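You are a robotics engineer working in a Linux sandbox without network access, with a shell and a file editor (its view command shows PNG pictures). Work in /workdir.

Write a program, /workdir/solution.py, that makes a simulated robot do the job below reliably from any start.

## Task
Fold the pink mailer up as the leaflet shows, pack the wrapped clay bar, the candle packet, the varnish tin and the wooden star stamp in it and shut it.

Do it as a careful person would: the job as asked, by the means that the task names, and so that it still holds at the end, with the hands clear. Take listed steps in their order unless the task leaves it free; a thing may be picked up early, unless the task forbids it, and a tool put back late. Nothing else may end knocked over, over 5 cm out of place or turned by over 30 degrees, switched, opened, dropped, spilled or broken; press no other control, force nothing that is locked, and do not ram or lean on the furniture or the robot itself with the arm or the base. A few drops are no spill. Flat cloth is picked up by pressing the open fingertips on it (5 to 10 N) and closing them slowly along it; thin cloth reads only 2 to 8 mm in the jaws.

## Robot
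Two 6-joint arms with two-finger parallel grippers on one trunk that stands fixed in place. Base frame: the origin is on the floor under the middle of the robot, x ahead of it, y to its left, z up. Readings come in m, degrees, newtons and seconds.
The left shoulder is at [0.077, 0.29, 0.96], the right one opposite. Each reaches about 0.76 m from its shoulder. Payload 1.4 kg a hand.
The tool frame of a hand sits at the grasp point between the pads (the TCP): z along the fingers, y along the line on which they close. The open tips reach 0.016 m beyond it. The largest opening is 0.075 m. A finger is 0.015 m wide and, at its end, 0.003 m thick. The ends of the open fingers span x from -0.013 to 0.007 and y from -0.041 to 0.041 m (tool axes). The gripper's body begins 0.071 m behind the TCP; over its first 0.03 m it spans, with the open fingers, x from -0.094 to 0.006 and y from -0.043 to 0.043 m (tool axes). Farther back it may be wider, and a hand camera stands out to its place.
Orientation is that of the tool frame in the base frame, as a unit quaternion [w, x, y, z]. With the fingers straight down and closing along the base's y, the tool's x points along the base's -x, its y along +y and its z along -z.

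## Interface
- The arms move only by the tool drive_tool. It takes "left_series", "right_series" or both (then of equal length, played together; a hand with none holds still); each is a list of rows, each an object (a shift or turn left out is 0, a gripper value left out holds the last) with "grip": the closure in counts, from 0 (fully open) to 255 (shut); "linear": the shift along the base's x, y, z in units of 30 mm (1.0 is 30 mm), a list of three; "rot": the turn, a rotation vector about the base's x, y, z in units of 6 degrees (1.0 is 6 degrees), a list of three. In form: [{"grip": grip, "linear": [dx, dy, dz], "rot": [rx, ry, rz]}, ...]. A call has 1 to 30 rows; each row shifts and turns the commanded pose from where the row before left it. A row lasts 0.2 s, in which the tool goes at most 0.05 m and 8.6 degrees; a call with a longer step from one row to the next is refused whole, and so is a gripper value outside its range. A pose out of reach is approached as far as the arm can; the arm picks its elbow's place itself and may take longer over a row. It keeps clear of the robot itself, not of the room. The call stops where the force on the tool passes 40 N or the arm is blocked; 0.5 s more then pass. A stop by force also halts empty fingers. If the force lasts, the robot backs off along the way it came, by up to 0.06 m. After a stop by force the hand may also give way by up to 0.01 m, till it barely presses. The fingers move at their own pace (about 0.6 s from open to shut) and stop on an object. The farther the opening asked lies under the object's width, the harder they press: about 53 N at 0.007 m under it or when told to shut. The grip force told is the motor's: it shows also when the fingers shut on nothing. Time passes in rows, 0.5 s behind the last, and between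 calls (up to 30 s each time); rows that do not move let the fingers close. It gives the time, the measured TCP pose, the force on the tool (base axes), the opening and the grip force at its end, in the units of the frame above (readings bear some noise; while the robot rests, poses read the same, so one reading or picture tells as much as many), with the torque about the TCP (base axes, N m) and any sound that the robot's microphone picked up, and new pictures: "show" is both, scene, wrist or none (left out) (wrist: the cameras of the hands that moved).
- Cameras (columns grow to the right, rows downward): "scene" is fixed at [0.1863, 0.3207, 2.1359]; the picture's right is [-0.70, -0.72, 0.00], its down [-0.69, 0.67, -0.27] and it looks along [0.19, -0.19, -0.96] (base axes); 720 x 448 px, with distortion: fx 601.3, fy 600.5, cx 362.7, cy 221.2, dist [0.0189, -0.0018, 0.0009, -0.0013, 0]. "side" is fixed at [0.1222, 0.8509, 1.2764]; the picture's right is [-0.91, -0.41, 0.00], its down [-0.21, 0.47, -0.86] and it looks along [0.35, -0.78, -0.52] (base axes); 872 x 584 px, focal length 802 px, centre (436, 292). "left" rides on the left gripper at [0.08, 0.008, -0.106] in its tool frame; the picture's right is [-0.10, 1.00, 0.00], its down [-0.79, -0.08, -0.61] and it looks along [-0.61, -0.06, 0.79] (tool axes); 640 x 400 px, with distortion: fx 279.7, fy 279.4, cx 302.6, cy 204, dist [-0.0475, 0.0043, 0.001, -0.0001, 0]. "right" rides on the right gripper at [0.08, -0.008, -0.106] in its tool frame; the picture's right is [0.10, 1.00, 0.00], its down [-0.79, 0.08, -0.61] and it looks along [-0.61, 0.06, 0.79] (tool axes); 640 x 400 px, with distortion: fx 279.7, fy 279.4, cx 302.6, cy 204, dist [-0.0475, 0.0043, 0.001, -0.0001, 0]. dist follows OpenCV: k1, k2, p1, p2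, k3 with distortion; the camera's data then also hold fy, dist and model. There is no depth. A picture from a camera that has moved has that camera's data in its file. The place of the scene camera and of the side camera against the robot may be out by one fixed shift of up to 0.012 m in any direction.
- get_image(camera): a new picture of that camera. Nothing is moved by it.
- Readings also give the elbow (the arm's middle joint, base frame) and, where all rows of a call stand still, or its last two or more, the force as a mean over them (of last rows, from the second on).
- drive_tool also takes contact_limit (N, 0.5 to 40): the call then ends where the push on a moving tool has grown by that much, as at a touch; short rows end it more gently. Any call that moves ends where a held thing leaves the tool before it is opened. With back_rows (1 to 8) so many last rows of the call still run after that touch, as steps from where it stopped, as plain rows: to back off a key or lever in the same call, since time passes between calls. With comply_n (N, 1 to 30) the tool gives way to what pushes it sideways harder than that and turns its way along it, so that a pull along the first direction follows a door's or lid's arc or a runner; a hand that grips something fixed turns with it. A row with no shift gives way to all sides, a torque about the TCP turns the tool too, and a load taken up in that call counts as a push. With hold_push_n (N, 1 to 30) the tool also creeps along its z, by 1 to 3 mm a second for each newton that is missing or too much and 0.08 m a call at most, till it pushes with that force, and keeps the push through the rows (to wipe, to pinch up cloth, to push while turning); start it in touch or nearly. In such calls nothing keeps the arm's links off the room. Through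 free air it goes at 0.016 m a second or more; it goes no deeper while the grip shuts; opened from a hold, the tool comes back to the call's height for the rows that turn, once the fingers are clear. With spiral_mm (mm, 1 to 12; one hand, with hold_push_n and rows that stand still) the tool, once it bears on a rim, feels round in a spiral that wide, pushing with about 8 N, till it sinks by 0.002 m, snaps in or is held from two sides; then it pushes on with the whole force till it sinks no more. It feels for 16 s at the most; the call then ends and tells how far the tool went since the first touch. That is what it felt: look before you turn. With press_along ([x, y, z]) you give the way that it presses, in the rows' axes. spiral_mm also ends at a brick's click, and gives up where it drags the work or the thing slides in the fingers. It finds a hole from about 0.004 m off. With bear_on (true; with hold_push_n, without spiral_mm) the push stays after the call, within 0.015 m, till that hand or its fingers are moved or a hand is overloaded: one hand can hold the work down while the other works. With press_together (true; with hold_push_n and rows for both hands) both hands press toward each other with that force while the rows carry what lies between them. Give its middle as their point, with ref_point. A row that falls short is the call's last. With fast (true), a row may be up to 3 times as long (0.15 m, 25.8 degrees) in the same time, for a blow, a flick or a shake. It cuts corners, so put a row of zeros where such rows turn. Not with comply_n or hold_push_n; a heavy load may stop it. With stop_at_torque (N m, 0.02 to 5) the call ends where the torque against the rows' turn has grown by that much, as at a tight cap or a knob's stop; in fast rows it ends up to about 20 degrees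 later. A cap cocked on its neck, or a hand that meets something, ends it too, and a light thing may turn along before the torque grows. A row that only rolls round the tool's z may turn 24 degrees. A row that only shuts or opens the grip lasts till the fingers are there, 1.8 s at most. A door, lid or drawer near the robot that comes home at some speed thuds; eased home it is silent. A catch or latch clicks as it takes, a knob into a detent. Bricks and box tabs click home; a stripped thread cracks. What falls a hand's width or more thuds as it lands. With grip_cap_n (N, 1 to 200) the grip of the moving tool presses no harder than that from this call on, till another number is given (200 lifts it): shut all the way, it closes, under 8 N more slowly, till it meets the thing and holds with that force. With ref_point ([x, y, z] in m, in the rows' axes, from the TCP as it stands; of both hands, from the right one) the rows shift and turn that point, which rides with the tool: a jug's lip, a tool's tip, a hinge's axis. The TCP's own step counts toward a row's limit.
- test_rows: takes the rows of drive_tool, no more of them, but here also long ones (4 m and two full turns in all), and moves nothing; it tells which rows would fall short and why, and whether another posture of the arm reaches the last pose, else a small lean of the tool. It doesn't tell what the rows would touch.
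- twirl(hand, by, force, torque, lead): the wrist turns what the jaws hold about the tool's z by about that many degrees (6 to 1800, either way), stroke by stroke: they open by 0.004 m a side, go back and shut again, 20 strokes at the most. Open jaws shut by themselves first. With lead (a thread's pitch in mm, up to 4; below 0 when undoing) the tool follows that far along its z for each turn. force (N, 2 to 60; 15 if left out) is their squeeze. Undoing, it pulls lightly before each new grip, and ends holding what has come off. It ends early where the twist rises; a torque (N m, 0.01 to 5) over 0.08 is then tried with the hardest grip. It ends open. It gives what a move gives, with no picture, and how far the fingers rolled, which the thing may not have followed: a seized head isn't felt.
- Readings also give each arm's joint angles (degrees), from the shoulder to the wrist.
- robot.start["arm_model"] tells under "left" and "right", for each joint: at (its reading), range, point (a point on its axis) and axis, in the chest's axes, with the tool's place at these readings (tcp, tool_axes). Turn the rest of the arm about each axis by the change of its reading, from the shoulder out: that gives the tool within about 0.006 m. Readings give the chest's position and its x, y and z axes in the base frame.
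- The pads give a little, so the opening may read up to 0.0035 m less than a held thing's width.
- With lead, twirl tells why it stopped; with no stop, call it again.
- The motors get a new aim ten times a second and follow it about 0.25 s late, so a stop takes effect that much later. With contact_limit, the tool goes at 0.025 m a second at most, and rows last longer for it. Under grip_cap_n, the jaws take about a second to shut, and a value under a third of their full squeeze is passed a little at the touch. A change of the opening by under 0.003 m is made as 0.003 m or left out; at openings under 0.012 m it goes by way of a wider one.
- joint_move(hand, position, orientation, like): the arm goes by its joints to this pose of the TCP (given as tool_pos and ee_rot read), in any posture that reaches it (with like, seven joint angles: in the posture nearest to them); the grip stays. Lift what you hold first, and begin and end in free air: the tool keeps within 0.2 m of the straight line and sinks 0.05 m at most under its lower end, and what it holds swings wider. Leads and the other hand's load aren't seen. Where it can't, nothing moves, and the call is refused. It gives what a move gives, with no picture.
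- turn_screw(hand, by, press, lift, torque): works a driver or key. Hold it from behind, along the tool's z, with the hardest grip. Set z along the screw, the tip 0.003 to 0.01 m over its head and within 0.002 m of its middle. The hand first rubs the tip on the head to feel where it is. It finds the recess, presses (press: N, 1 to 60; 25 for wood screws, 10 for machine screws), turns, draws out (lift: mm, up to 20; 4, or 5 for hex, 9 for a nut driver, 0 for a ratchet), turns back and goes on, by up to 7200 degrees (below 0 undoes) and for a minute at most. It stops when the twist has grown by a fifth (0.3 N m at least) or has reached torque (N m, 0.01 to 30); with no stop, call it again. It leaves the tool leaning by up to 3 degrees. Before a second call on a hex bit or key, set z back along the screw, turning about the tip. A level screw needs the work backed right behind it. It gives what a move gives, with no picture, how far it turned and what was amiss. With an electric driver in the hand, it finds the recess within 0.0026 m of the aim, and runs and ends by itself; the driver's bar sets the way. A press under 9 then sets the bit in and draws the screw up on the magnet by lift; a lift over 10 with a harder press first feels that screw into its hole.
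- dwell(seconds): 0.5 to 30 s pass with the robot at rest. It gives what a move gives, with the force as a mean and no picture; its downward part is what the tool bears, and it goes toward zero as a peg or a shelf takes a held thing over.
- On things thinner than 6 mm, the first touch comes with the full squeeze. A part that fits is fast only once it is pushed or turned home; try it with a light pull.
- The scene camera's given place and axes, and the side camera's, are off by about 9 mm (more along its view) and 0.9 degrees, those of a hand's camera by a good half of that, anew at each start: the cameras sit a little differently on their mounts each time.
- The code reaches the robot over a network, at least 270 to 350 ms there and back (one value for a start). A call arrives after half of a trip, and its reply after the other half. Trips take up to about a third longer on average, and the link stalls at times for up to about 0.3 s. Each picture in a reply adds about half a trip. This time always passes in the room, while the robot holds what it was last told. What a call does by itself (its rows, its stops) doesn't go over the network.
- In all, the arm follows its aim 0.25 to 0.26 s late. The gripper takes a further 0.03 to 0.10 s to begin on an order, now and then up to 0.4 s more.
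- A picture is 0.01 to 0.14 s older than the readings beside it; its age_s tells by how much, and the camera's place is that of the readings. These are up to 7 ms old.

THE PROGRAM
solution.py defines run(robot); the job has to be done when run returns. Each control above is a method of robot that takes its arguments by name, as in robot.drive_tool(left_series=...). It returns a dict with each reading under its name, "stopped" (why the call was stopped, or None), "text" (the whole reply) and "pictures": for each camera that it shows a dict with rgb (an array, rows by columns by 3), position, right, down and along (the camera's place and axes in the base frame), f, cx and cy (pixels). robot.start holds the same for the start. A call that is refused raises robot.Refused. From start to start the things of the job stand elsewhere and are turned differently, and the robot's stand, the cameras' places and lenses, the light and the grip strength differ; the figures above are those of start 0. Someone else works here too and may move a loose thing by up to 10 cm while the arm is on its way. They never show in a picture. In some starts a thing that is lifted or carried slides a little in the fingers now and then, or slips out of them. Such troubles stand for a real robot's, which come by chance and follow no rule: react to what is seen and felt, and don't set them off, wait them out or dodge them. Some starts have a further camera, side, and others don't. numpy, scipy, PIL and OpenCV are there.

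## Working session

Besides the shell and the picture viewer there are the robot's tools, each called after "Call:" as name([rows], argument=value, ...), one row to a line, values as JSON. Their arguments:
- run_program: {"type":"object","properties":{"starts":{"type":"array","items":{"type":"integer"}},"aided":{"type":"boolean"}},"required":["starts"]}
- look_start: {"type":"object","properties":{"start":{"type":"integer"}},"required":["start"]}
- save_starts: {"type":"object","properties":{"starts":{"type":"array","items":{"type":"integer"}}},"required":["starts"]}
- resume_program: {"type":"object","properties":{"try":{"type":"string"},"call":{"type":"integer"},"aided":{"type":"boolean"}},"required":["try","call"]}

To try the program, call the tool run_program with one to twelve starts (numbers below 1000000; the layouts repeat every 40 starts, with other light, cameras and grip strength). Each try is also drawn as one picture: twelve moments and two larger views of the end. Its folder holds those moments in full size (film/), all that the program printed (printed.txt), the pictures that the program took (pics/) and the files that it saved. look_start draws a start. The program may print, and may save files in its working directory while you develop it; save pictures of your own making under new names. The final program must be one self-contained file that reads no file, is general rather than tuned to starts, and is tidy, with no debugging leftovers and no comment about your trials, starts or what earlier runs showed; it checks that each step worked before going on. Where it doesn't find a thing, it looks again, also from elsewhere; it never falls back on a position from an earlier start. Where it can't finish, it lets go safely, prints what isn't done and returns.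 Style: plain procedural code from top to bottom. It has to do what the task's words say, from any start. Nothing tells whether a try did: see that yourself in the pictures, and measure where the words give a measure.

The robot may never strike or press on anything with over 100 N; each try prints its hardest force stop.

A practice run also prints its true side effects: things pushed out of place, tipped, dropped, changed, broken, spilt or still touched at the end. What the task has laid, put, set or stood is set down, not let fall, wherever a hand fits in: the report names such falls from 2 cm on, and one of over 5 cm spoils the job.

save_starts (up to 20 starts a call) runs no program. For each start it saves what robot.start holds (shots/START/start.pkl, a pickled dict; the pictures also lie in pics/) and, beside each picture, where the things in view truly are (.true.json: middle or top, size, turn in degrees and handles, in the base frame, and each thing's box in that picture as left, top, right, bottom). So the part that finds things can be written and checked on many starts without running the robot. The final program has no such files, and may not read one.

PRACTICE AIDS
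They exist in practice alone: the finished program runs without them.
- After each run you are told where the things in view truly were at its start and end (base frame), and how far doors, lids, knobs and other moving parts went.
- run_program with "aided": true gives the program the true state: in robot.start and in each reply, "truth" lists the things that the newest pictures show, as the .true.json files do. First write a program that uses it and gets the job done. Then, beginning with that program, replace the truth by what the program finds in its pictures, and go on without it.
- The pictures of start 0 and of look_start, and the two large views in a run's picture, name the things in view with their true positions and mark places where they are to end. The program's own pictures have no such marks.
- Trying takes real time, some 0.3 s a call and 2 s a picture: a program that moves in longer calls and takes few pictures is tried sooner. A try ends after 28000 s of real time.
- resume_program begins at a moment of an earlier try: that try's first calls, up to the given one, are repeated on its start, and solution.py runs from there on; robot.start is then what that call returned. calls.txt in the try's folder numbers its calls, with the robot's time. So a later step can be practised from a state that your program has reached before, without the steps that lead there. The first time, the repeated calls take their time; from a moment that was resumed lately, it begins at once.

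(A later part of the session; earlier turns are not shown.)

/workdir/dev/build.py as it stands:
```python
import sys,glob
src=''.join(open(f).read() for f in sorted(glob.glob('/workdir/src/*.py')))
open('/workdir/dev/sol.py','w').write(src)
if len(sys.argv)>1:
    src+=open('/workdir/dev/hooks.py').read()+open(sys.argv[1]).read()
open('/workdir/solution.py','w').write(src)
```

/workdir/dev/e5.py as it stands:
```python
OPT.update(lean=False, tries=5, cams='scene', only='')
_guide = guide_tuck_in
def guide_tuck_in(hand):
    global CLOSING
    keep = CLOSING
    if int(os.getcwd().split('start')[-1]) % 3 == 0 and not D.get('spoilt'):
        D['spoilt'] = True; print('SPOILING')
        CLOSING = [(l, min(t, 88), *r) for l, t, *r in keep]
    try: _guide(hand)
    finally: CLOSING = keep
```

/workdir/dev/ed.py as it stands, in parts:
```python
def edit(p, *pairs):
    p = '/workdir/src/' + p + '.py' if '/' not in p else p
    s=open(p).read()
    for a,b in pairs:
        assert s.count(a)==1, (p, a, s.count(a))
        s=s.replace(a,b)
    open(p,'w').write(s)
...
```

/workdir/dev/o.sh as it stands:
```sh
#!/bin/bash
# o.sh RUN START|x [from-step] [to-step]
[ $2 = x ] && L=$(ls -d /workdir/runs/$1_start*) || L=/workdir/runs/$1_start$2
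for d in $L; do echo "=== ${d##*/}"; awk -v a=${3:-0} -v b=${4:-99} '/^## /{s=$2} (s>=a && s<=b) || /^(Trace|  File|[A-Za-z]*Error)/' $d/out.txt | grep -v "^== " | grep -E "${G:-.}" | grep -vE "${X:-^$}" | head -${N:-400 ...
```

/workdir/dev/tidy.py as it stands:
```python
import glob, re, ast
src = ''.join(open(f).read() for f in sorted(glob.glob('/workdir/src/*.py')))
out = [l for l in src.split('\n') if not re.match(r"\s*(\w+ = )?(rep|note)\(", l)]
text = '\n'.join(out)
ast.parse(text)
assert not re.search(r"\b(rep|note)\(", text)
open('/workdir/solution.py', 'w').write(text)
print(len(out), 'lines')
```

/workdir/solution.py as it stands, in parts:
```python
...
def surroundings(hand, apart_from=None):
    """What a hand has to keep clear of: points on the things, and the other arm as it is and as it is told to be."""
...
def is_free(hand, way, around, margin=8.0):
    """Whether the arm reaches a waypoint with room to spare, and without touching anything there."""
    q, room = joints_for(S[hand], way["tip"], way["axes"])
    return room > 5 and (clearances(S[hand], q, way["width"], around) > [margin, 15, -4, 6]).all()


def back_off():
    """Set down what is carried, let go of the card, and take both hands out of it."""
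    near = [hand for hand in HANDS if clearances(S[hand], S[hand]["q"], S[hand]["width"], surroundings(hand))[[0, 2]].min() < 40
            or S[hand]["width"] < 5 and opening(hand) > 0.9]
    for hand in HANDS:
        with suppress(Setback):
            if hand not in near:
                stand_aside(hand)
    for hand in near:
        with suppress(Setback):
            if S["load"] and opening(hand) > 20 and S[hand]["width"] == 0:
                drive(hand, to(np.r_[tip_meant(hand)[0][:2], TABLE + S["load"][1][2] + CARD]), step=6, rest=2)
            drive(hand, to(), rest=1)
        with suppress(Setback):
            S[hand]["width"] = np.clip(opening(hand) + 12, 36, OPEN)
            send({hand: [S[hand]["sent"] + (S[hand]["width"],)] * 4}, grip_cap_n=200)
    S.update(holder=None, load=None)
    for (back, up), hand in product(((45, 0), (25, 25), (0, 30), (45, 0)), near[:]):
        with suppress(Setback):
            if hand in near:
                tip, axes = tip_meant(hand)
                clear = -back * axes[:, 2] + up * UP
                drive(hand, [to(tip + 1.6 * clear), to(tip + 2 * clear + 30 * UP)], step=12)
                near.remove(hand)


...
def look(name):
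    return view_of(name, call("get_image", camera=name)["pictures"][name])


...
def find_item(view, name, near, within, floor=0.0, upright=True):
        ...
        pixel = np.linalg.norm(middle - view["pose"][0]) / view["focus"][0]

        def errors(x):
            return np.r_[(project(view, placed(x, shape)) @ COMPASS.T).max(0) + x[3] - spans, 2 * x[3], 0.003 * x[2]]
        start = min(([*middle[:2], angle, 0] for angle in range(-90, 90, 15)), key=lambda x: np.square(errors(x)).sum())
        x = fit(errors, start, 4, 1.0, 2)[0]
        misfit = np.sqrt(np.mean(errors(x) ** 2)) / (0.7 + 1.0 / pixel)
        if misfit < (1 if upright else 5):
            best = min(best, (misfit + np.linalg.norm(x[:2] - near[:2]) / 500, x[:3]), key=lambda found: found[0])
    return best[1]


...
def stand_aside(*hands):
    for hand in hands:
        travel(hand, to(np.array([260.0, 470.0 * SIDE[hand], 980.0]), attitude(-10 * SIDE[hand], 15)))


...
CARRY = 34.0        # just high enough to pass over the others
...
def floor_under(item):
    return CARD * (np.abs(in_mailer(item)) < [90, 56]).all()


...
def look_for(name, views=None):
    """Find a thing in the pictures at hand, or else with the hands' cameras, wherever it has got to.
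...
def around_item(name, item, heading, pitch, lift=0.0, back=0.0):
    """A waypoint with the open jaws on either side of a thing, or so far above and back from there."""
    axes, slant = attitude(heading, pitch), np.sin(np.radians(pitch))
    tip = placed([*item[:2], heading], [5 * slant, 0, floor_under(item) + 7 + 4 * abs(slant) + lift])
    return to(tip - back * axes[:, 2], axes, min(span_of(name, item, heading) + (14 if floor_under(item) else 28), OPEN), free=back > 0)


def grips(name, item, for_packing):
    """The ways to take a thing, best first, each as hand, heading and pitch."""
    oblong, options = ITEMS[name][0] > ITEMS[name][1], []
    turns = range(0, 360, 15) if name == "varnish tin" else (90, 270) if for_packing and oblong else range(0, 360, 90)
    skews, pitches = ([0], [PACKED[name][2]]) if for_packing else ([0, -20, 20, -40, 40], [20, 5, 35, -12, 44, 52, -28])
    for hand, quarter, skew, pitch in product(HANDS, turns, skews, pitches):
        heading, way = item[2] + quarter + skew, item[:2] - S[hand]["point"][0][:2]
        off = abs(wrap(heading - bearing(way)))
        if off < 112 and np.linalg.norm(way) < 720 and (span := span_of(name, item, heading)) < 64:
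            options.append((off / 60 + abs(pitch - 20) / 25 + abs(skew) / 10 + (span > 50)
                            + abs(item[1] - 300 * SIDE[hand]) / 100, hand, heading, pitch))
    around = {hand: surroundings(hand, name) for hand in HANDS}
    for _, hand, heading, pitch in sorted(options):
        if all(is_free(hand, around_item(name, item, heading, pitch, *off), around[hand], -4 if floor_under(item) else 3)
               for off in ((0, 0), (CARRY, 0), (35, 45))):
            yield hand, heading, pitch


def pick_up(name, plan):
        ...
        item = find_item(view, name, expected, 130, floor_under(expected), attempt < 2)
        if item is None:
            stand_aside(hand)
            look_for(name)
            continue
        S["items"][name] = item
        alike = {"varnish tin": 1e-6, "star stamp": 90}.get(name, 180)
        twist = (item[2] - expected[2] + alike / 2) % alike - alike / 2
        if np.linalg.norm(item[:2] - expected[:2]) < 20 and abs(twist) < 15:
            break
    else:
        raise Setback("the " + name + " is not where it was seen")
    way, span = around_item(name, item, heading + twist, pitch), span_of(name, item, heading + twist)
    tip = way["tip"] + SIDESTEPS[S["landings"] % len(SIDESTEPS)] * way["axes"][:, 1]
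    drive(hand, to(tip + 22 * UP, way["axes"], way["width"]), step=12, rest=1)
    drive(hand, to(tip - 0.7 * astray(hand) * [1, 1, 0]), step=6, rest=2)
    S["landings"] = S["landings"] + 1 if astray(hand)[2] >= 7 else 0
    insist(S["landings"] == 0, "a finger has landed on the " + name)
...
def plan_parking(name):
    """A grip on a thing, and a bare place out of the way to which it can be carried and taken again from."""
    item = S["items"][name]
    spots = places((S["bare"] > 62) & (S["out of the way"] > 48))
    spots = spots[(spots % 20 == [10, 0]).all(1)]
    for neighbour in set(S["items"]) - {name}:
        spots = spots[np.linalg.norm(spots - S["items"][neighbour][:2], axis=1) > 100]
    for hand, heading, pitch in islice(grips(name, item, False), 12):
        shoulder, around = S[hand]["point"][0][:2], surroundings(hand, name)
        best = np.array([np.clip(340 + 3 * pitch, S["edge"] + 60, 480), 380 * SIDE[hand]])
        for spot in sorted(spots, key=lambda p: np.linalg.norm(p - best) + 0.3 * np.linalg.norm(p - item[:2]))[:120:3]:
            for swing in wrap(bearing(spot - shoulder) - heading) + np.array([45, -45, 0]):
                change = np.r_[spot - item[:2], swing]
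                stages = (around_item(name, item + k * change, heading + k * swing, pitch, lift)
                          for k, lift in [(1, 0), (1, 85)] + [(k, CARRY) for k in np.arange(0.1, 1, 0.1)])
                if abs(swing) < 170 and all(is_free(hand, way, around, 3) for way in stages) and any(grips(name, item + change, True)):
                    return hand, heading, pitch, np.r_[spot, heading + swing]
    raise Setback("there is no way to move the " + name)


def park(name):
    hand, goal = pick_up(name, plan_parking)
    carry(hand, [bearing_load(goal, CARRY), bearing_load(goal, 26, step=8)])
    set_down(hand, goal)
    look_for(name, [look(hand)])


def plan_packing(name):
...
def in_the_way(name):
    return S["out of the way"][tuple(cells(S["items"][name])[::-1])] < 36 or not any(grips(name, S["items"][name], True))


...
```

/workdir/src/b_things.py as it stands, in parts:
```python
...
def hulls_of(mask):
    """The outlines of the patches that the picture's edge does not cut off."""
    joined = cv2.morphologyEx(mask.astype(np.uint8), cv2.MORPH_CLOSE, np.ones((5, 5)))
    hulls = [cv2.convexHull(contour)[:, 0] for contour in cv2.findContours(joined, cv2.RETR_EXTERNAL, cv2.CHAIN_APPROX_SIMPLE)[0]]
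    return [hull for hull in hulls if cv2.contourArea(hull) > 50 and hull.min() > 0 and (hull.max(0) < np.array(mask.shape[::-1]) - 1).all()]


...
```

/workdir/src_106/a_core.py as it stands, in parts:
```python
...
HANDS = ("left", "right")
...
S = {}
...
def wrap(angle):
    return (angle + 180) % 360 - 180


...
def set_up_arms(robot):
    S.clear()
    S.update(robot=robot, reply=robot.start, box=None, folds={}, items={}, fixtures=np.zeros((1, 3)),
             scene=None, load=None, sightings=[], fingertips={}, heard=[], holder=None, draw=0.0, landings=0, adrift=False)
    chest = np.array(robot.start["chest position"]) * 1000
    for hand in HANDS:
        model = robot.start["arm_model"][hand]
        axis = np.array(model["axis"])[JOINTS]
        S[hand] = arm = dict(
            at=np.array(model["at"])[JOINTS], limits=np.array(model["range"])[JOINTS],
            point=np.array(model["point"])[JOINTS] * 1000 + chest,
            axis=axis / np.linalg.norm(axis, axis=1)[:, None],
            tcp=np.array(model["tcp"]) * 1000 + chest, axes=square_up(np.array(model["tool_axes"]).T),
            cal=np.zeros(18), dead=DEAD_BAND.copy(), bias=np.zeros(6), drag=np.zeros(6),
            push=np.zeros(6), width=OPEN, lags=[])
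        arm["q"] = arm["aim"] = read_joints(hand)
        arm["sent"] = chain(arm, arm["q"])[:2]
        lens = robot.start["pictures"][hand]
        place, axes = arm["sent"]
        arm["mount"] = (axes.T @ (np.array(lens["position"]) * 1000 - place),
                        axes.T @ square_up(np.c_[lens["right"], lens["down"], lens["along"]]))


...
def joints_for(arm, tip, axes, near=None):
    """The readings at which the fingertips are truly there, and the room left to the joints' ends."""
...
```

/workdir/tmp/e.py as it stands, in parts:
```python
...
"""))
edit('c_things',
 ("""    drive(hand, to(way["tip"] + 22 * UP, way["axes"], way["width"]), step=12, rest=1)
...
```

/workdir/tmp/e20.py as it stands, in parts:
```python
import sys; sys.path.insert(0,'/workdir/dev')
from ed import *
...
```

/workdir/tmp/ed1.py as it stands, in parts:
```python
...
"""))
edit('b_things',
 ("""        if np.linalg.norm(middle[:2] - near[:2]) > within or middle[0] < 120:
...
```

```bash
cd /workdir && export OMP_NUM_THREADS=1 OPENBLAS_NUM_THREADS=1; python3 - <<'E'
import sys
sys.path.insert(0,'/workdir/dev')
from ed import *
edit('b_things',
('''    return [hull for hull in hulls if cv2.contourArea(hull) > 50 and hull.min() > 0 and (hull.max(0) < np.array(mask.shape[::-1]) - 1).all()]''',
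 '''    corner = np.array(mask.shape[::-1]) - 1
    return [hull for hull in hulls if cv2.contourArea(hull) > 50 and ((hull > 0) & (hull < corner)).all()]'''),
('''            best = min(best, (misfit + np.linalg.norm(x[:2] - near[:2]) / 500, x[:3]), key=lambda found: found[0])''',
 '''            doubt = misfit + sum(np.linalg.norm(x[:2] - place) < 25 for place in S["sought in vain"])
            best = min(best, (doubt + np.linalg.norm(x[:2] - near[:2]) / 500, x[:3]), key=lambda found: found[0])'''))
edit('c_things',
('''            stand_aside(hand)
            look_for(name)
''','''            S["sought in vain"].append(expected[:2])
            stand_aside(hand)
            look_for(name)
'''),
('''    look_for(name, [look(hand)])
''','''    look_for(name, [look(hand)])
    stand_aside(hand)
'''),
('''    """The ways to take a thing, best first, each as hand, heading and pitch."""''',
 '''    """The ways to take a thing, each as hand, heading and pitch: the best first, those at full stretch last."""'''),
('''    around = {hand: surroundings(hand, name) for hand in HANDS}
    for _, hand, heading, pitch in sorted(options):
        if all(is_free(hand, around_item(name, item, heading, pitch, *off), around[hand], -4 if floor_under(item) else 3)
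               for off in ((0, 0), (CARRY, 0), (35, 45))):
            yield hand, heading, pitch
''','''    around, stretched = {hand: surroundings(hand, name) for hand in HANDS}, []
    for _, hand, heading, pitch in sorted(options):
        ways = [around_item(name, item, heading, pitch, *off) for off in ((0, 0), (CARRY, 0), (35, 45))]
        if all(is_free(hand, way, around[hand], -4 if floor_under(item) else 3) for way in ways):
            if elbow_at(hand, ways[1]) > 50:
                yield hand, heading, pitch
            else:
                stretched.append((hand, heading, pitch))
    yield from stretched
'''),
('''def grips(name, item, for_packing):''','''def elbow_at(hand, way):
    """How far the elbow is bent at a waypoint; 0 where the arm does not reach it."""
    q, room = joints_for(S[hand], way["tip"], way["axes"])
    return q[2] if room > 0 else 0


def grips(name, item, for_packing):'''),
('''        if np.linalg.norm(item[:2] - expected[:2]) < 20 and abs(twist) < 15:
''','''        lifted = around_item(name, item, heading + twist, pitch, CARRY)
        if np.linalg.norm(item[:2] - expected[:2]) < 20 and abs(twist) < 15 and elbow_at(hand, lifted) > 10:
'''))
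E
grep -n 'landings=0' -B1 -A2 src/a_core.py
python3 - <<'E'
import sys
sys.path.insert(0,'/workdir/dev')
from ed import *
edit('a_core',('''landings=0, adrift=False)
''','''landings=0, adrift=False)
    S["sought in vain"] = []
'''))
E
python3 dev/tidy.py; python3 dev/lint.py; cp solution.py tmp/solution_107.py; cp tmp/solution_106.py solution.py
cat > tmp/choice.py <<'E'
import sys,pickle,glob,numpy as np,importlib.util
def load(f):
    sp=importlib.util.spec_from_file_location('sol',f);m=importlib.util.module_from_spec(sp);sp.loader.exec_module(m);return m
a,b=load('tmp/solution_106.py'),load('tmp/solution_107.py')
np.set_printoptions(precision=0,suppress=True,linewidth=200)
seen=set()
for f in sorted(glob.glob('runs/10*_start*/ck_01_*')+glob.glob('runs/09*_start*/ck_01_*')+glob.glob('runs/08*_start*/ck_01_*'),reverse=True):
    s=int(f.split('start')[1].split('/')[0])
    if s%40 in seen or s%2!=int(sys.argv[1]): continue
    keep,d=pickle.load(open(f,'rb'))
    if 'out of the way' not in keep: continue
    seen.add(s%40)
    for m in (a,b): m.S.clear(); m.S.update(keep); m.S['sought in vain']=[]
    line=[]
    for name,item in keep['items'].items():
        if np.hypot(item[0]-77,abs(item[1])-290)<400: continue
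        try:
            if not a.in_the_way(name):
                g=[next(m.grips(name,item,True)) for m in (a,b)]; kind='pack'
            else:
                g=[m.plan_parking(name)[:3] for m in (a,b)]; kind='park'
            e=[b.elbow_at(h,b.around_item(name,item,hd,p,34)) for h,hd,p in g]
            if e[0]<=55: line.append(f"{name} {item} {kind} "+' -> '.join(f"{h} {b.wrap(hd):.0f} p{p} e{x:.0f}" for (h,hd,p),x in zip(g,e)))
        except Exception as x: line.append(name+' '+repr(x))
    print(s,s%40,line,flush=True)
E
(timeout 150 python3 tmp/choice.py 0 > tmp/c0.txt 2>&1 & timeout 150 python3 tmp/choice.py 1 > tmp/c1.txt 2>&1; wait); cat tmp/c0.txt tmp/c1.txt
```

```text
102-    S.update(robot=robot, reply=robot.start, box=None, folds={}, items={}, fixtures=np.zeros((1, 3)),
103:             scene=None, load=None, sightings=[], fingertips={}, heard=[], holder=None, draw=0.0, landings=0, adrift=False)
104-    chest = np.array(robot.start["chest position"]) * 1000
105-    for hand in HANDS:
2284 lines
unused local None in run
never used: ['run']
keys read, never written: set() written, never read: set()
300 20 ['candle packet [537. 120.  51.] park left 51 p20 e47 -> left -39 p20 e65']
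272 32 []
266 26 []
278 38 []
262 22 []
254 14 []
252 12 ['candle packet [690.  30.  23.] park left 3 p52 e25 -> left 3 p52 e25', 'star stamp [ 718. -436.   13.] park right -7 p44 e27 -> right -7 p52 e54']
250 10 []
248 8 ['candle packet [552. 144. -89.] park left -89 p20 e47 -> left 1 p20 e65']
246 6 []
244 4 ['candle packet [607. 213.   7.] park left 7 p20 e39 -> left 7 p35 e76']
242 2 ['candle packet [723. 307. -88.] park left 2 p44 e34 -> left 2 p52 e57']
240 0 []
236 36 []
230 30 []
228 28 ['clay bar [650. 223.  57.] park left -33 p35 e52 -> left -33 p35 e52']
218 18 []
234 34 []
224 24 []
216 16 []
307 27 []
283 3 []
329 9 ['star stamp [ 648. -257.  -42.] park right 48 p35 e39 -> right 48 p44 e58']
287 7 ['candle packet [568. 230. -63.] park left -63 p20 e53 -> left -63 p20 e53']
281 1 []
273 33 []
255 15 ['candle packet [577.  56.  67.] park left -23 p20 e38 -> left -23 p35 e77']
253 13 ['clay bar [593. 182.  15.] park left 15 p20 e40 -> left 15 p35 e75']
251 11 ['star stamp [ 601. -401.   -1.] pack right -1 p17 e30 -> right -1 p17 e30']
245 5 []
239 39 ['candle packet [666. 137.  33.] park left 33 p52 e40 -> left -57 p52 e50']
237 37 []
235 35 ['clay bar [612. 276.  43.] park left 43 p20 e32 -> left 43 p35 e65']
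231 31 []
229 29 []
225 25 []
223 23 []
221 21 []
219 19 []
217 17 []
```

```bash
cd /workdir && export OMP_NUM_THREADS=1 OPENBLAS_NUM_THREADS=1; sed -i 's/if elbow_at(hand, ways\[1\]) > 50:/if elbow_at(hand, ways[1]) > 45:/' src/c_things.py; python3 dev/tidy.py; cp solution.py tmp/solution_107.py; diff tmp/solution_106.py tmp/solution_107.py; cat dev/e4.py; sed 's/stop=6/stop=4/' dev/e4.py > dev/e5.py; cat dev/e5.py; python3 dev/build.py dev/e5.py; tail -3 solution.py
```

```text
2284 lines
103a104
>     S["sought in vain"] = []
963a965
>     """The outlines of the patches that the picture's edge does not cut off."""
966c968,969
<     return [hull for hull in hulls if cv2.contourArea(hull) > 50]
---
>     corner = np.array(mask.shape[::-1]) - 1
>     return [hull for hull in hulls if cv2.contourArea(hull) > 50 and ((hull > 0) & (hull < corner)).all()]
1002c1005,1006
<             best = min(best, (misfit + np.linalg.norm(x[:2] - near[:2]) / 500, x[:3]), key=lambda found: found[0])
---
>             doubt = misfit + sum(np.linalg.norm(x[:2] - place) < 25 for place in S["sought in vain"])
>             best = min(best, (doubt + np.linalg.norm(x[:2] - near[:2]) / 500, x[:3]), key=lambda found: found[0])
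1275a1280,1285
> def elbow_at(hand, way):
>     """How far the elbow is bent at a waypoint; 0 where the arm does not reach it."""
>     q, room = joints_for(S[hand], way["tip"], way["axes"])
>     return q[2] if room > 0 else 0
> 
> 
1277c1287
<     """The ways to take a thing, best first, each as hand, heading and pitch."""
---
>     """The ways to take a thing, each as hand, heading and pitch: the best first, those at full stretch last."""
1287c1297
<     around = {hand: surroundings(hand, name) for hand in HANDS}
---
>     around, stretched = {hand: surroundings(hand, name) for hand in HANDS}, []
1289,1291c1299,1305
<         if all(is_free(hand, around_item(name, item, heading, pitch, *off), around[hand], -4 if floor_under(item) else 3)
<                for off in ((0, 0), (CARRY, 0), (35, 45))):
<             yield hand, heading, pitch
---
>         ways = [around_item(name, item, heading, pitch, *off) for off in ((0, 0), (CARRY, 0), (35, 45))]
>         if all(is_free(hand, way, around[hand], -4 if floor_under(item) else 3) for way in ways):
>             if elbow_at(hand, ways[1]) > 45:
>                 yield hand, heading, pitch
>             else:
>                 stretched.append((hand, heading, pitch))
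>     yield from stretched
1301a1316
>             S["sought in vain"].append(expected[:2])
1308c1323,1324
<         if np.linalg.norm(item[:2] - expected[:2]) < 20 and abs(twist) < 15:
---
>         lifted = around_item(name, item, heading + twist, pitch, CARRY)
>         if np.linalg.norm(item[:2] - expected[:2]) < 20 and abs(twist) < 15 and elbow_at(hand, lifted) > 10:
1381a1398
>     stand_aside(hand)
OPT.update(lean=False, tries=7, cams='scene', only='', stop=7)
OPT.update(lean=False, tries=7, cams='scene', only='', stop=7)
    except Exception: print(traceback.format_exc()); return
    rep('END', pic='scene'); print('clock', S['reply']['clock'], 'cpu', time.process_time())
OPT.update(lean=False, tries=7, cams='scene', only='', stop=7)
```

```bash
cd /workdir && export OMP_NUM_THREADS=1 OPENBLAS_NUM_THREADS=1; sed 's/stop=7/stop=5/' dev/e4.py > dev/e5.py; python3 dev/build.py dev/e5.py; tail -1 solution.py
```

```text
OPT.update(lean=False, tries=7, cams='scene', only='', stop=5)
```

Call:
run_program(starts=[369,329,252,242,239,235], aided=true)

```text
start 369: the program ran to its end; ended at 216 s after 120 calls; force stops 0; side effects: none; picture: runs/107_start369/film.png
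truly, at the start (base frame, m): pink mailer middle [0.398, -0.099, 0.741], turned -6.0 degrees; wrapped clay bar middle [0.494, 0.312, 0.749], turned 29.0 degrees; pink mailer inside top [0.399, -0.095, 0.743], turned -6.0 degrees; candle packet middle [0.519, 0.442, 0.749], turned 27.0 degrees; varnish tin middle [0.36, -0.276, 0.749], turned -77.0 degrees; wooden star stamp middle [0.628, -0.272, 0.749], turned -130.0 degrees; pink mailer left lid wing middle [0.312, 0.082, 0.741], turned to 0.0 degrees (shut 90.0, open 0.0); pink mailer lid middle [0.415, 0.071, 0.741], turned to -0.0 degrees (shut 90.0, open 0.0); pink mailer left back ear middle [0.293, -0.003, 0.741], turned to 0.0 degrees (shut 90.0, open 0.0); pink mailer tuck flap middle [0.424, 0.151, 0.741], turned to -0.0 degrees (shut 90.0, open 0.0); pink mailer back wall middle [0.407, -0.013, 0.741], turned to -0.0 degrees (shut 90.0, open 0.0); pink mailer left outer wall middle [0.276, -0.087, 0.741], turned to -0.0 degrees (shut 90.0, open 0.0); pink mailer left wall top middle [0.243, -0.083, 0.741], turned to -0.0 degrees (shut 90.0, open 0.0); pink mailer right lid wing middle [0.519, 0.061, 0.741], turned to 0.0 degrees (shut 90.0, open 0.0); pink mailer left inner wall middle [0.211, -0.08, 0.741], turned to -0.0 degrees (shut 90.0, open 0.0); pink mailer right back ear middle [0.521, -0.026, 0.741], turned to 0.0 degrees (shut 90.0, open 0.0)
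truly, at the end (base frame, m): pink mailer middle [0.398, -0.099, 0.741], turned -6.0 degrees; wrapped clay bar middle [0.406, 0.366, 0.749], turned 56.0 degrees; pink mailer inside top [0.399, -0.095, 0.743], turned -6.0 degrees; candle packet middle [0.519, 0.442, 0.749], turned 27.0 degrees; varnish tin middle [0.368, -0.388, 0.749], turned -57.0 degrees; wooden star stamp middle [0.491, -0.388, 0.749], turned -148.0 degrees; roller hand crank middle [0.394, 0.739, 0.761], turned -82.0 degrees; pink mailer left front ear middle [0.276, -0.172, 0.741], turned to -0.0 degrees (shut 90.0, open 0.0); pink mailer front wall middle [0.39, -0.184, 0.741], turned to 0.0 degrees (shut 90.0, open 0.0); pink mailer tuck flap middle [0.424, 0.151, 0.741], turned to -0.0 degrees (shut 90.0, open 0.0)
truly, parts that move: pink mailer left lid wing turns from 90 (shut) to 0 (open) degrees: 0 at the start, 0 to 0 on the way, 0 at the end; pink mailer lid turns from 90 (shut) to 0 (open) degrees: -0 at the start, -0 to -0 on the way, -0 at the end; pink mailer left back ear turns from 90 (shut) to 0 (open) degrees: 0 at the start, 0 to 0 on the way, 0 at the end; pink mailer tuck flap turns from 90 (shut) to 0 (open) degrees: -0 at the start, -0 to -0 on the way, -0 at the end; pink mailer back wall turns from 90 (shut) to 0 (open) degrees: -0 at the start, -0 to -0 on the way, -0 at the end; pink mailer left outer wall turns from 90 (shut) to 0 (open) degrees: -0 at the start, -0 to -0 on the way, -0 at the end; pink mailer left wall top turns from 90 (shut) to 0 (open) degrees: -0 at the start, -0 to -0 on the way, -0 at the end; pink mailer right lid wing turns from 90 (shut) to 0 (open) degrees: 0 at the start, 0 to 0 on the way, 0 at the end

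start 329: the program ran to its end; ended at 220 s after 122 calls; force stops 0; side effects: none; picture: runs/107_start329/film.png
truly, at the start (base frame, m): pink mailer middle [0.398, -0.099, 0.741], turned -6.0 degrees; wrapped clay bar middle [0.494, 0.312, 0.749], turned 29.0 degrees; pink mailer inside top [0.399, -0.095, 0.743], turned -6.0 degrees; candle packet middle [0.519, 0.442, 0.749], turned 27.0 degrees; varnish tin middle [0.36, -0.276, 0.749], turned -77.0 degrees; wooden star stamp middle [0.628, -0.272, 0.749], turned -130.0 degrees; pink mailer left lid wing middle [0.312, 0.082, 0.741], turned to 0.0 degrees (shut 90.0, open 0.0); pink mailer left outer wall middle [0.276, -0.087, 0.741], turned to -0.0 degrees (shut 90.0, open 0.0); pink mailer left front ear middle [0.276, -0.172, 0.741], turned to -0.0 degrees (shut 90.0, open 0.0); pink mailer left wall top middle [0.243, -0.083, 0.741], turned to -0.0 degrees (shut 90.0, open 0.0); pink mailer left inner wall middle [0.211, -0.08, 0.741], turned to -0.0 degrees (shut 90.0, open 0.0); pink mailer front wall middle [0.39, -0.184, 0.741], turned to 0.0 degrees (shut 90.0, open 0.0); pink mailer lid middle [0.415, 0.071, 0.741], turned to -0.0 degrees (shut 90.0, open 0.0); pink mailer tuck flap middle [0.424, 0.151, 0.741], turned to -0.0 degrees (shut 90.0, open 0.0); pink mailer left back ear middle [0.293, -0.003, 0.741], turned to 0.0 degrees (shut 90.0, open 0.0); pink mailer back wall middle [0.407, -0.013, 0.741], turned to -0.0 degrees (shut 90.0, open 0.0)
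truly, at the end (base frame, m): pink mailer middle [0.398, -0.099, 0.741], turned -6.0 degrees; wrapped clay bar middle [0.403, 0.367, 0.749], turned 57.0 degrees; pink mailer inside top [0.399, -0.095, 0.743], turned -6.0 degrees; candle packet middle [0.519, 0.442, 0.749], turned 27.0 degrees; varnish tin middle [0.367, -0.386, 0.749], turned -50.0 degrees; wooden star stamp middle [0.495, -0.391, 0.749], turned -147.0 degrees; roller hand crank middle [0.394, 0.739, 0.761], turned -82.0 degrees; pink mailer left front ear middle [0.276, -0.172, 0.741], turned to -0.0 degrees (shut 90.0, open 0.0); pink mailer front wall middle [0.39, -0.184, 0.741], turned to 0.0 degrees (shut 90.0, open 0.0); pink mailer tuck flap middle [0.424, 0.151, 0.741], turned to -0.0 degrees (shut 90.0, open 0.0)
truly, parts that move: pink mailer left lid wing turns from 90 (shut) to 0 (open) degrees: 0 at the start, 0 to 0 on the way, 0 at the end; pink mailer left outer wall turns from 90 (shut) to 0 (open) degrees: -0 at the start, -0 to -0 on the way, -0 at the end; pink mailer left front ear turns from 90 (shut) to 0 (open) degrees: -0 at the start, -0 to -0 on the way, -0 at the end; pink mailer left wall top turns from 90 (shut) to 0 (open) degrees: -0 at the start, -0 to -0 on the way, -0 at the end; pink mailer left inner wall turns from 90 (shut) to 0 (open) degrees: -0 at the start, -0 to -0 on the way, -0 at the end; pink mailer front wall turns from 90 (shut) to 0 (open) degrees: 0 at the start, 0 to 0 on the way, 0 at the end; pink mailer lid turns from 90 (shut) to 0 (open) degrees: -0 at the start, -0 to -0 on the way, -0 at the end; pink mailer tuck flap turns from 90 (shut) to 0 (open) degrees: -0 at the start, -0 to -0 on the way, -0 at the end

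start 252: the program ran to its end; ended at 271 s after 149 calls; force stops 0; side effects: none; picture: runs/107_start252/film.png
truly, at the start (base frame, m): pink mailer middle [0.52, -0.119, 0.741], turned 159.0 degrees; wrapped clay bar middle [0.536, 0.085, 0.749], turned 160.0 degrees; pink mailer inside top [0.518, -0.123, 0.743], turned 159.0 degrees; candle packet middle [0.701, 0.026, 0.749], turned -157.0 degrees; varnish tin middle [0.576, -0.467, 0.749], turned -168.0 degrees; wooden star stamp middle [0.723, -0.44, 0.749], turned -161.0 degrees; pink mailer right lid wing middle [0.361, -0.242, 0.741], turned to 0.0 degrees (shut 90.0, open 0.0); pink mailer tuck flap middle [0.429, -0.354, 0.741], turned to -0.0 degrees (shut 90.0, open 0.0); pink mailer lid middle [0.458, -0.278, 0.741], turned to -0.0 degrees (shut 90.0, open 0.0); pink mailer right back ear middle [0.382, -0.157, 0.741], turned to 0.0 degrees (shut 90.0, open 0.0); pink mailer back wall middle [0.489, -0.2, 0.741], turned to -0.0 degrees (shut 90.0, open 0.0); pink mailer right outer wall middle [0.405, -0.075, 0.741], turned to -0.0 degrees (shut 90.0, open 0.0); pink mailer right wall top middle [0.374, -0.063, 0.741], turned to -0.0 degrees (shut 90.0, open 0.0); pink mailer left lid wing middle [0.555, -0.316, 0.741], turned to 0.0 degrees (shut 90.0, open 0.0); pink mailer right inner wall middle [0.344, -0.051, 0.741], turned to -0.0 degrees (shut 90.0, open 0.0); roller hand crank middle [0.544, 0.538, 0.761], turned -82.0 degrees
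truly, at the end (base frame, m): pink mailer middle [0.52, -0.119, 0.741], turned 159.0 degrees; wrapped clay bar middle [0.414, 0.377, 0.749], turned -123.0 degrees; pink mailer inside top [0.518, -0.123, 0.743], turned 159.0 degrees; candle packet middle [0.526, 0.39, 0.749], turned -126.0 degrees; varnish tin middle [0.562, -0.464, 0.749], turned -167.0 degrees; wooden star stamp middle [0.481, -0.479, 0.749], turned -160.0 degrees; pink mailer tuck flap middle [0.429, -0.354, 0.741], turned to -0.0 degrees (shut 90.0, open 0.0); pink mailer right lid wing middle [0.361, -0.242, 0.741], turned to 0.0 degrees (shut 90.0, open 0.0); roller hand crank middle [0.544, 0.538, 0.761], turned -82.0 degrees; pink mailer lid middle [0.458, -0.278, 0.741], turned to -0.0 degrees (shut 90.0, open 0.0); pink mailer left lid wing middle [0.555, -0.316, 0.741], turned to 0.0 degrees (shut 90.0, open 0.0); pink mailer right back ear middle [0.382, -0.157, 0.741], turned to 0.0 degrees (shut 90.0, open 0.0); pink mailer back wall middle [0.489, -0.2, 0.741], turned to -0.0 degrees (shut 90.0, open 0.0)
truly, parts that move: pink mailer right lid wing turns from 90 (shut) to 0 (open) degrees: 0 at the start, 0 to 0 on the way, 0 at the end; pink mailer tuck flap turns from 90 (shut) to 0 (open) degrees: -0 at the start, -0 to -0 on the way, -0 at the end; pink mailer lid turns from 90 (shut) to 0 (open) degrees: -0 at the start, -0 to -0 on the way, -0 at the end; pink mailer right back ear turns from 90 (shut) to 0 (open) degrees: 0 at the start, 0 to 0 on the way, 0 at the end; pink mailer back wall turns from 90 (shut) to 0 (open) degrees: -0 at the start, -0 to -0 on the way, -0 at the end; pink mailer right outer wall turns from 90 (shut) to 0 (open) degrees: -0 at the start,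 -0 to -0 on the way, -0 at the end; pink mailer right wall top turns from 90 (shut) to 0 (open) degrees: -0 at the start, -0 to -0 on the way, -0 at the end; pink mailer left lid wing turns from 90 (shut) to 0 (open) degrees: 0 at the start, 0 to 0 on the way, 0 at the end

start 242: the program ran to its end; ended at 238 s after 126 calls; force stops 0; side effects: none; picture: runs/107_start242/film.png
truly, at the start (base frame, m): pink mailer middle [0.474, 0.039, 0.741], turned -58.0 degrees; wrapped clay bar middle [0.413, 0.441, 0.749], turned 101.0 degrees; pink mailer inside top [0.477, 0.041, 0.743], turned -58.0 degrees; candle packet middle [0.723, 0.311, 0.749], turned 90.0 degrees; varnish tin middle [0.378, -0.139, 0.749], turned 5.0 degrees; wooden star stamp middle [0.47, -0.213, 0.749], turned -57.0 degrees; pink mailer left inner wall middle [0.375, 0.199, 0.741], turned to 0.0 degrees (shut 90.0, open 0.0); pink mailer left front ear middle [0.342, 0.092, 0.741], turned to -0.0 degrees (shut 90.0, open 0.0); pink mailer left wall top middle [0.392, 0.171, 0.741], turned to 0.0 degrees (shut 90.0, open 0.0); pink mailer left outer wall middle [0.409, 0.144, 0.741], turned to -0.0 degrees (shut 90.0, open 0.0); pink mailer front wall middle [0.401, -0.006, 0.741], turned to 0.0 degrees (shut 90.0, open 0.0); pink mailer left back ear middle [0.486, 0.181, 0.741], turned to 0.0 degrees (shut 90.0, open 0.0); pink mailer right front ear middle [0.462, -0.103, 0.741], turned to -0.0 degrees (shut 90.0, open 0.0); pink mailer back wall middle [0.547, 0.084, 0.741], turned to -0.0 degrees (shut 90.0, open 0.0); pink mailer left lid wing middle [0.565, 0.217, 0.741], turned to 0.0 degrees (shut 90.0, open 0.0); pink mailer right outer wall middle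 [0.539, -0.066, 0.741], turned to -0.0 degrees (shut 90.0, open 0.0)
truly, at the end (base frame, m): pink mailer middle [0.474, 0.039, 0.741], turned -58.0 degrees; wrapped clay bar middle [0.413, 0.441, 0.749], turned 101.0 degrees; pink mailer inside top [0.477, 0.041, 0.743], turned -58.0 degrees; candle packet middle [0.489, 0.365, 0.749], turned 144.0 degrees; varnish tin middle [0.393, -0.376, 0.749], turned 7.0 degrees; wooden star stamp middle [0.516, -0.358, 0.749], turned -52.0 degrees; pink mailer left inner wall middle [0.375, 0.199, 0.741], turned to 0.0 degrees (shut 90.0, open 0.0); roller hand crank middle [0.494, 0.738, 0.761], turned -82.0 degrees; pink mailer left wall top middle [0.392, 0.171, 0.741], turned to 0.0 degrees (shut 90.0, open 0.0); pink mailer left outer wall middle [0.409, 0.144, 0.741], turned to -0.0 degrees (shut 90.0, open 0.0)
truly, parts that move: pink mailer left inner wall turns from 90 (shut) to 0 (open) degrees: 0 at the start, 0 to 0 on the way, 0 at the end; pink mailer left front ear turns from 90 (shut) to 0 (open) degrees: -0 at the start, -0 to -0 on the way, -0 at the end; pink mailer left wall top turns from 90 (shut) to 0 (open) degrees: 0 at the start, 0 to 0 on the way, 0 at the end; pink mailer left outer wall turns from 90 (shut) to 0 (open) degrees: -0 at the start, -0 to -0 on the way, -0 at the end; pink mailer front wall turns from 90 (shut) to 0 (open) degrees: 0 at the start, 0 to 0 on the way, 0 at the end; pink mailer left back ear turns from 90 (shut) to 0 (open) degrees: 0 at the start, 0 to 0 on the way, 0 at the end; pink mailer right front ear turns from 90 (shut) to 0 (open) degrees: -0 at the start, -0 to -0 on the way, -0 at the end; pink mailer back wall turns from 90 (shut) to 0 (open) degrees: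 -0 at the start, -0 to -0 on the way, -0 at the end

start 239: the program ran to its end; ended at 200 s after 108 calls; force stops 0; side effects: none; picture: runs/107_start239/film.png
truly, at the start (base frame, m): pink mailer middle [0.428, -0.127, 0.741], turned -116.0 degrees; wrapped clay bar middle [0.478, 0.19, 0.749], turned 25.0 degrees; pink mailer inside top [0.432, -0.129, 0.743], turned -116.0 degrees; candle packet middle [0.674, 0.135, 0.749], turned 34.0 degrees; varnish tin middle [0.369, -0.522, 0.749], turned -155.0 degrees; wooden star stamp middle [0.514, -0.424, 0.749], turned -38.0 degrees; pink mailer left front ear middle [0.401, 0.013, 0.741], turned to -0.0 degrees (shut 90.0, open 0.0); pink mailer front wall middle [0.351, -0.09, 0.741], turned to 0.0 degrees (shut 90.0, open 0.0); pink mailer left outer wall middle [0.481, -0.016, 0.741], turned to -0.0 degrees (shut 90.0, open 0.0); pink mailer left wall top middle [0.495, 0.014, 0.741], turned to 0.0 degrees (shut 90.0, open 0.0); pink mailer left inner wall middle [0.509, 0.043, 0.741], turned to 0.0 degrees (shut 90.0, open 0.0); pink mailer right front ear middle [0.302, -0.194, 0.741], turned to -0.0 degrees (shut 90.0, open 0.0); pink mailer right inner wall middle [0.347, -0.297, 0.741], turned to 0.0 degrees (shut 90.0, open 0.0); pink mailer right wall top middle [0.361, -0.268, 0.741], turned to 0.0 degrees (shut 90.0, open 0.0); pink mailer left back ear middle [0.554, -0.06, 0.741], turned to 0.0 degrees (shut 90.0, open 0.0); pink mailer right outer wall middle [0.375, -0.238, 0.741], turned to -0.0 degrees (shut 90.0, open 0.0)
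truly, at the end (base frame, m): pink mailer middle [0.428, -0.127, 0.741], turned -116.0 degrees; wrapped clay bar middle [0.422, 0.382, 0.749], turned 59.0 degrees; pink mailer inside top [0.432, -0.129, 0.743], turned -116.0 degrees; candle packet middle [0.527, 0.366, 0.749], turned 140.0 degrees; varnish tin middle [0.369, -0.522, 0.749], turned -155.0 degrees; wooden star stamp middle [0.514, -0.424, 0.749], turned -38.0 degrees; pink mailer right inner wall middle [0.347, -0.297, 0.741], turned to 0.0 degrees (shut 90.0, open 0.0); roller hand crank middle [0.494, 0.538, 0.761], turned -82.0 degrees; pink mailer right wall top middle [0.361, -0.268, 0.741], turned to 0.0 degrees (shut 90.0, open 0.0); pink mailer right outer wall middle [0.375, -0.238, 0.741], turned to -0.0 degrees (shut 90.0, open 0.0); pink mailer right back ear middle [0.455, -0.267, 0.741], turned to 0.0 degrees (shut 90.0, open 0.0); pink mailer right front ear middle [0.302, -0.194, 0.741], turned to -0.0 degrees (shut 90.0, open 0.0); pink mailer right lid wing middle [0.538, -0.294, 0.741], turned to 0.0 degrees (shut 90.0, open 0.0); roller side plate middle [0.61, 0.569, 0.758], turned -90.0 degrees; cheek rest middle [0.61, 0.565, 0.746], turned -90.0 degrees
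truly, parts that move: pink mailer left front ear turns from 90 (shut) to 0 (open) degrees: -0 at the start, -0 to -0 on the way, -0 at the end; pink mailer front wall turns from 90 (shut) to 0 (open) degrees: 0 at the start, 0 to 0 on the way, 0 at the end; pink mailer left outer wall turns from 90 (shut) to 0 (open) degrees: -0 at the start, -0 to -0 on the way, -0 at the end; pink mailer left wall top turns from 90 (shut) to 0 (open) degrees: 0 at the start, 0 to 0 on the way, 0 at the end; pink mailer left inner wall turns from 90 (shut) to 0 (open) degrees: 0 at the start, 0 to 0 on the way, 0 at the end; pink mailer right front ear turns from 90 (shut) to 0 (open) degrees: -0 at the start, -0 to -0 on the way, -0 at the end; pink mailer right inner wall turns from 90 (shut) to 0 (open) degrees: 0 at the start, 0 to 0 on the way, 0 at the end; pink mailer right wall top turns from 90 (shut) to 0 (open) degrees: 0 at the start, 0 to 0 on the way, 0 at the end

start 235: the program ran to its end; ended at 259 s after 141 calls; force stops 0; side effects: none; picture: runs/107_start235/film.png
truly, at the start (base frame, m): pink mailer middle [0.473, -0.073, 0.741], turned 65.0 degrees; wrapped clay bar middle [0.616, 0.271, 0.749], turned -137.0 degrees; pink mailer inside top [0.47, -0.071, 0.743], turned 65.0 degrees; candle packet middle [0.273, 0.324, 0.749], turned 36.0 degrees; varnish tin middle [0.298, -0.205, 0.749], turned 93.0 degrees; wooden star stamp middle [0.523, -0.277, 0.749], turned -75.0 degrees; pink mailer tuck flap middle [0.245, 0.033, 0.741], turned to -0.0 degrees (shut 90.0, open 0.0); pink mailer right lid wing middle [0.361, 0.093, 0.741], turned to 0.0 degrees (shut 90.0, open 0.0); pink mailer lid middle [0.319, -0.001, 0.741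], turned to -0.0 degrees (shut 90.0, open 0.0); pink mailer left lid wing middle [0.274, -0.095, 0.741], turned to 0.0 degrees (shut 90.0, open 0.0); pink mailer back wall middle [0.395, -0.037, 0.741], turned to -0.0 degrees (shut 90.0, open 0.0); pink mailer right back ear middle [0.445, 0.067, 0.741], turned to 0.0 degrees (shut 90.0, open 0.0); pink mailer left back ear middle [0.348, -0.141, 0.741], turned to 0.0 degrees (shut 90.0, open 0.0); pink mailer left inner wall middle [0.394, -0.243, 0.741], turned to 0.0 degrees (shut 90.0, open 0.0); pink mailer right outer wall middle [0.525, 0.039, 0.741], turned to -0.0 degrees (shut 90.0, open 0.0); pink mailer right wall top middle [0.539, 0.069, 0.741], turned to 0.0 degrees (shut 90.0, open 0.0)
truly, at the end (base frame, m): pink mailer middle [0.473, -0.073, 0.741], turned 65.0 degrees; wrapped clay bar middle [0.461, 0.375, 0.749], turned -125.0 degrees; pink mailer inside top [0.47, -0.071, 0.743], turned 65.0 degrees; candle packet middle [0.319, 0.381, 0.749], turned 63.0 degrees; varnish tin middle [0.398, -0.38, 0.749], turned 80.0 degrees; wooden star stamp middle [0.513, -0.362, 0.749], turned -53.0 degrees; pink mailer left inner wall middle [0.394, -0.243, 0.741], turned to 0.0 degrees (shut 90.0, open 0.0); pink mailer left wall top middle [0.408, -0.214, 0.741], turned to 0.0 degrees (shut 90.0, open 0.0); pink mailer left outer wall middle [0.422, -0.184, 0.741], turned to -0.0 degrees (shut 90.0, open 0.0); roller side plate middle [0.51, 0.719, 0.758], turned -90.0 degrees; pink mailer left back ear middle [0.348, -0.141, 0.741], turned to 0.0 degrees (shut 90.0, open 0.0); cheek rest middle [0.51, 0.715, 0.746], turned -90.0 degrees; pink mailer left front ear middle [0.502, -0.213, 0.741],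 turned to -0.0 degrees (shut 90.0, open 0.0)
truly, parts that move: pink mailer tuck flap turns from 90 (shut) to 0 (open) degrees: -0 at the start, -0 to -0 on the way, -0 at the end; pink mailer right lid wing turns from 90 (shut) to 0 (open) degrees: 0 at the start, 0 to 0 on the way, 0 at the end; pink mailer lid turns from 90 (shut) to 0 (open) degrees: -0 at the start, -0 to -0 on the way, -0 at the end; pink mailer left lid wing turns from 90 (shut) to 0 (open) degrees: 0 at the start, 0 to 0 on the way, 0 at the end; pink mailer back wall turns from 90 (shut) to 0 (open) degrees: -0 at the start, -0 to -0 on the way, -0 at the end; pink mailer right back ear turns from 90 (shut) to 0 (open) degrees: 0 at the start, 0 to 0 on the way, 0 at the end; pink mailer left back ear turns from 90 (shut) to 0 (open) degrees: 0 at the start, 0 to 0 on the way, 0 at the end; pink mailer left inner wall turns from 90 (shut) to 0 (open) degrees: 0 at the start, 0 to 0 on the way, 0 at the end
```

```bash
cd /workdir && cp tmp/solution_107.py solution.py; G="Setback|   at|^## |\] item|\] grip|Traceback|Error|clock .* cpu" W=130 dev/o.sh 107 x | grep -v "^== " | head -130
```

```text
=== 107_start235
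## 0 get_ready
## 1 clear_away clay bar
[72] item v1 clay bar left [608.8 275.7 43.3] err[-2.3 0.4 0.1]
[76] grip |l [374 14 8] e[-2 -2 -1] F[1 -1 -2] w39.6 | 
[88] item v2 clay bar left [450 378.2 55.2] err[-5.7 -0.5 -0.1]
## 2 clear_away candle packet
[93] item v3 candle packet left [263.5 324.6 36 ] err[-4.3 -2.3 -0.3]
[97] grip |l [269 353 6] e[-1 0 -2] F[-2 0 -4] w29.7 | 
[104] item v4 candle packet left [313.3 382.1 63.3] err[-0.3 -2 0.1]
## 3 clear_away varnish tin
[111] item v5 varnish tin right [292.1 -203.3 -16.3] err[-3 -1.2 0 ]
[115] grip |r [-195 105 7] e[-2 0 -2] F[1 -1 -7] w38.6 | 
[122] item v6 varnish tin right [397.7 -379.2 -30.3] err[1.8 -2.6 0 ]
## 4 clear_away star stamp
[129] item v7 star stamp right [517.8 -274.7 15.2] err[-2.6 -1.7 0 ]
[133] grip |r [-166 -131 9] e[0 -1 1] F[1 -1 -5] w33.7 | 
[140] item v8 star stamp right [512.4 -359.2 -50.2] err[1.7 -1.1 2.5]
=== 107_start239
## 0 get_ready
## 1 clear_away clay bar
[70] item v1 clay bar left [463.4 190.8 24 ] err[-3.6 -0.5 -1.3]
[74] grip |l [-305 -95 6] e[1 4 -2] F[-1 0 -5] w39.8 | 
[81] item v2 clay bar left [410.3 380.2 58.9] err[0.7 -2.7 -0.5]
## 2 clear_away candle packet
[88] item v3 candle packet left [660.3 140 34.7] err[-3 2.3 0.3]
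[92] grip |l [-345 109 15] e[-5 4 5] F[1 3 -3] w59.2 | 
[103] item v4 candle packet left [507.8 365 -40.1] err[-7 -2.6 -0.5]
## 3 clear_away varnish tin
## 4 clear_away star stamp
=== 107_start242
## 0 get_ready
## 1 clear_away clay bar
## 2 clear_away candle packet
[78] item v1 candle packet left [726.2 307.4 -89.2] err[2.1 1 0.9]
[82] grip |l [-96 362 12] e[3 0 3] F[1 3 -2] w59.3 | 
[93] item v2 candle packet left [488.6 362.7 -36.5] err[-1.7 1.7 -0.4]
## 3 clear_away varnish tin
[98] item v3 varnish tin right [374.2 -144.9 -29.8] err[-3.9 -2.2 0 ]
[102] grip |r [100 -178 7] e[0 -1 -2] F[0 2 -7] w38.5 | 
[109] item v4 varnish tin right [393.4 -379 -29.9] err[0.9 0.7 -0 ]
## 4 clear_away star stamp
[114] item v5 star stamp right [465.9 -217.7 32.6] err[-4 -0.8 -0.3]
[118] grip |r [209 -140 6] e[2 -2 -2] F[0 1 -5] w33.5 | 
[125] item v6 star stamp right [517 -358.8 -52.6] err[1.4 3.3 -0.4]
=== 107_start252
## 0 get_ready
## 1 clear_away clay bar
[70] item v1 clay bar left [522.9 88.8 -18.5] err[-1.6 1.1 1 ]
[74] grip |l [59 -197 6] e[1 0 -2] F[-1 0 -5] w39.6 | 
[81] item v2 clay bar left [408.3 379.6 57.6] err[8.3 0.9 0.2]
## 2 clear_away candle packet
[86] item v3 candle packet left [689.6 31.7 22.2] err[-0.4 1.6 -1.3]
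[90] grip |l [-126 -200 18] e[-5 4 8] F[-3 -1 -3] w30.6 | 
[102] item v4 candle packet left [511.9 396.2 53.8] err[-0.1 3.6 -0.7]
## 3 clear_away varnish tin
## 4 clear_away star stamp
[111] item v5 star stamp right [721.7 -430.9 18.4] err[5.8 4.8 -1.1]
Setback: a finger has landed on the star stamp
 at clear_away:2236>park:1402>pick_up:1338
[133] item v7 star stamp right [719.4 -431.7 19.1] err[3.5 4 -0.4]
[137] grip |r [-315 225 16] e[-3 -3 6] F[0 0 1] w33.1 | 
[148] item v8 star stamp right [482.3 -480.1 23.1] err[8 -3.4 2.7]
=== 107_start329
## 0 get_ready
## 1 clear_away clay bar
[72] item v1 clay bar left [500.2 325.4 30.6] err[4.1 1.5 -0.1]
[76] grip |l [59 422 7] e[0 -1 -1] F[1 0 -5] w39.8 | 
[83] item v2 clay bar left [413.6 382.7 58.6] err[10.1 6.5 -0.1]
## 2 clear_away candle packet
## 3 clear_away varnish tin
[90] item v3 varnish tin right [378.9 -268.1 -18.2] err[-0.2 -0.4 0 ]
[94] grip |r [-18 -180 6] e[-2 -1 -2] F[0 0 -4] w38.2 | 
[101] item v4 varnish tin right [393.4 -379 -31.4] err[4.1 -1.6 0 ]
## 4 clear_away star stamp
[107] item v5 star stamp right [649.5 -256.4 -37.3] err[2.7 -0.4 1 ]
[111] grip |r [258 -145 14] e[4 0 4] F[1 1 -2] w33.1 | 
[121] item v6 star stamp right [520.2 -379.7 37.5] err[2.8 -0.9 2.8]
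=== 107_start369
## 0 get_ready
## 1 clear_away clay bar
[72] item v1 clay bar left [499.8 326.7 30.6] err[3.3 1.7 -0.1]
[76] grip |l [59 422 8] e[0 -2 -1] F[1 1 -5] w39.6 | 
[83] item v2 clay bar left [414.6 381.2 58.4] err[7.6 4.9 0.7]
## 2 clear_away candle packet
## 3 clear_away varnish tin
[90] item v3 varnish tin right [380.9 -267.4 -30 ] err[0.8 -0.7 0 ]
[94] grip |r [-18 -181 7] e[0 -1 -1] F[0 0 -5] w38.4 | 
[101] item v4 varnish tin right [392.7 -380.5 -30.4] err[1.3 -2.1 0 ]
## 4 clear_away star stamp
[108] item v5 star stamp right [649.6 -257 -37.6] err[1.7 -2.3 0.7]
[112] grip |r [256 -149 13] e[2 -3 3] F[1 1 -2] w33.1 | 
[119] item v6 star stamp right [517.8 -377.1 34.5] err[3.4 -2.3 0.8]
```

```bash
cd /workdir && export OMP_NUM_THREADS=1; python3 dev/tidy.py && cmp solution.py tmp/solution_107.py && python3 dev/lint.py; grep -n "pickle\|open(\|truth\|OPT\|rep(\|note(" solution.py; sed -n 1,24p solution.py
```

```text
2284 lines
unused local None in run
never used: ['run']
keys read, never written: set() written, never read: set()
"""Fold the pink mailer, pack the four things in it and shut it.

Lengths are in millimetres and angles in degrees throughout. The mailer's own frame has its
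origin on the table under the middle of its floor, x to its right wall and y to its lid.
"""
import re
from contextlib import suppress
from itertools import chain as chained, islice, product

import cv2
import numpy as np
from scipy.spatial import cKDTree
from scipy.spatial.distance import cdist

HANDS = ("left", "right")
SIDE = {"left": 1, "right": -1}
TABLE = 740.0
CARD = 3.0
UP = np.array([0.0, 0.0, 1.0])
S = {}


class Setback(Exception):
    """A step has not worked; the text says how."""
```

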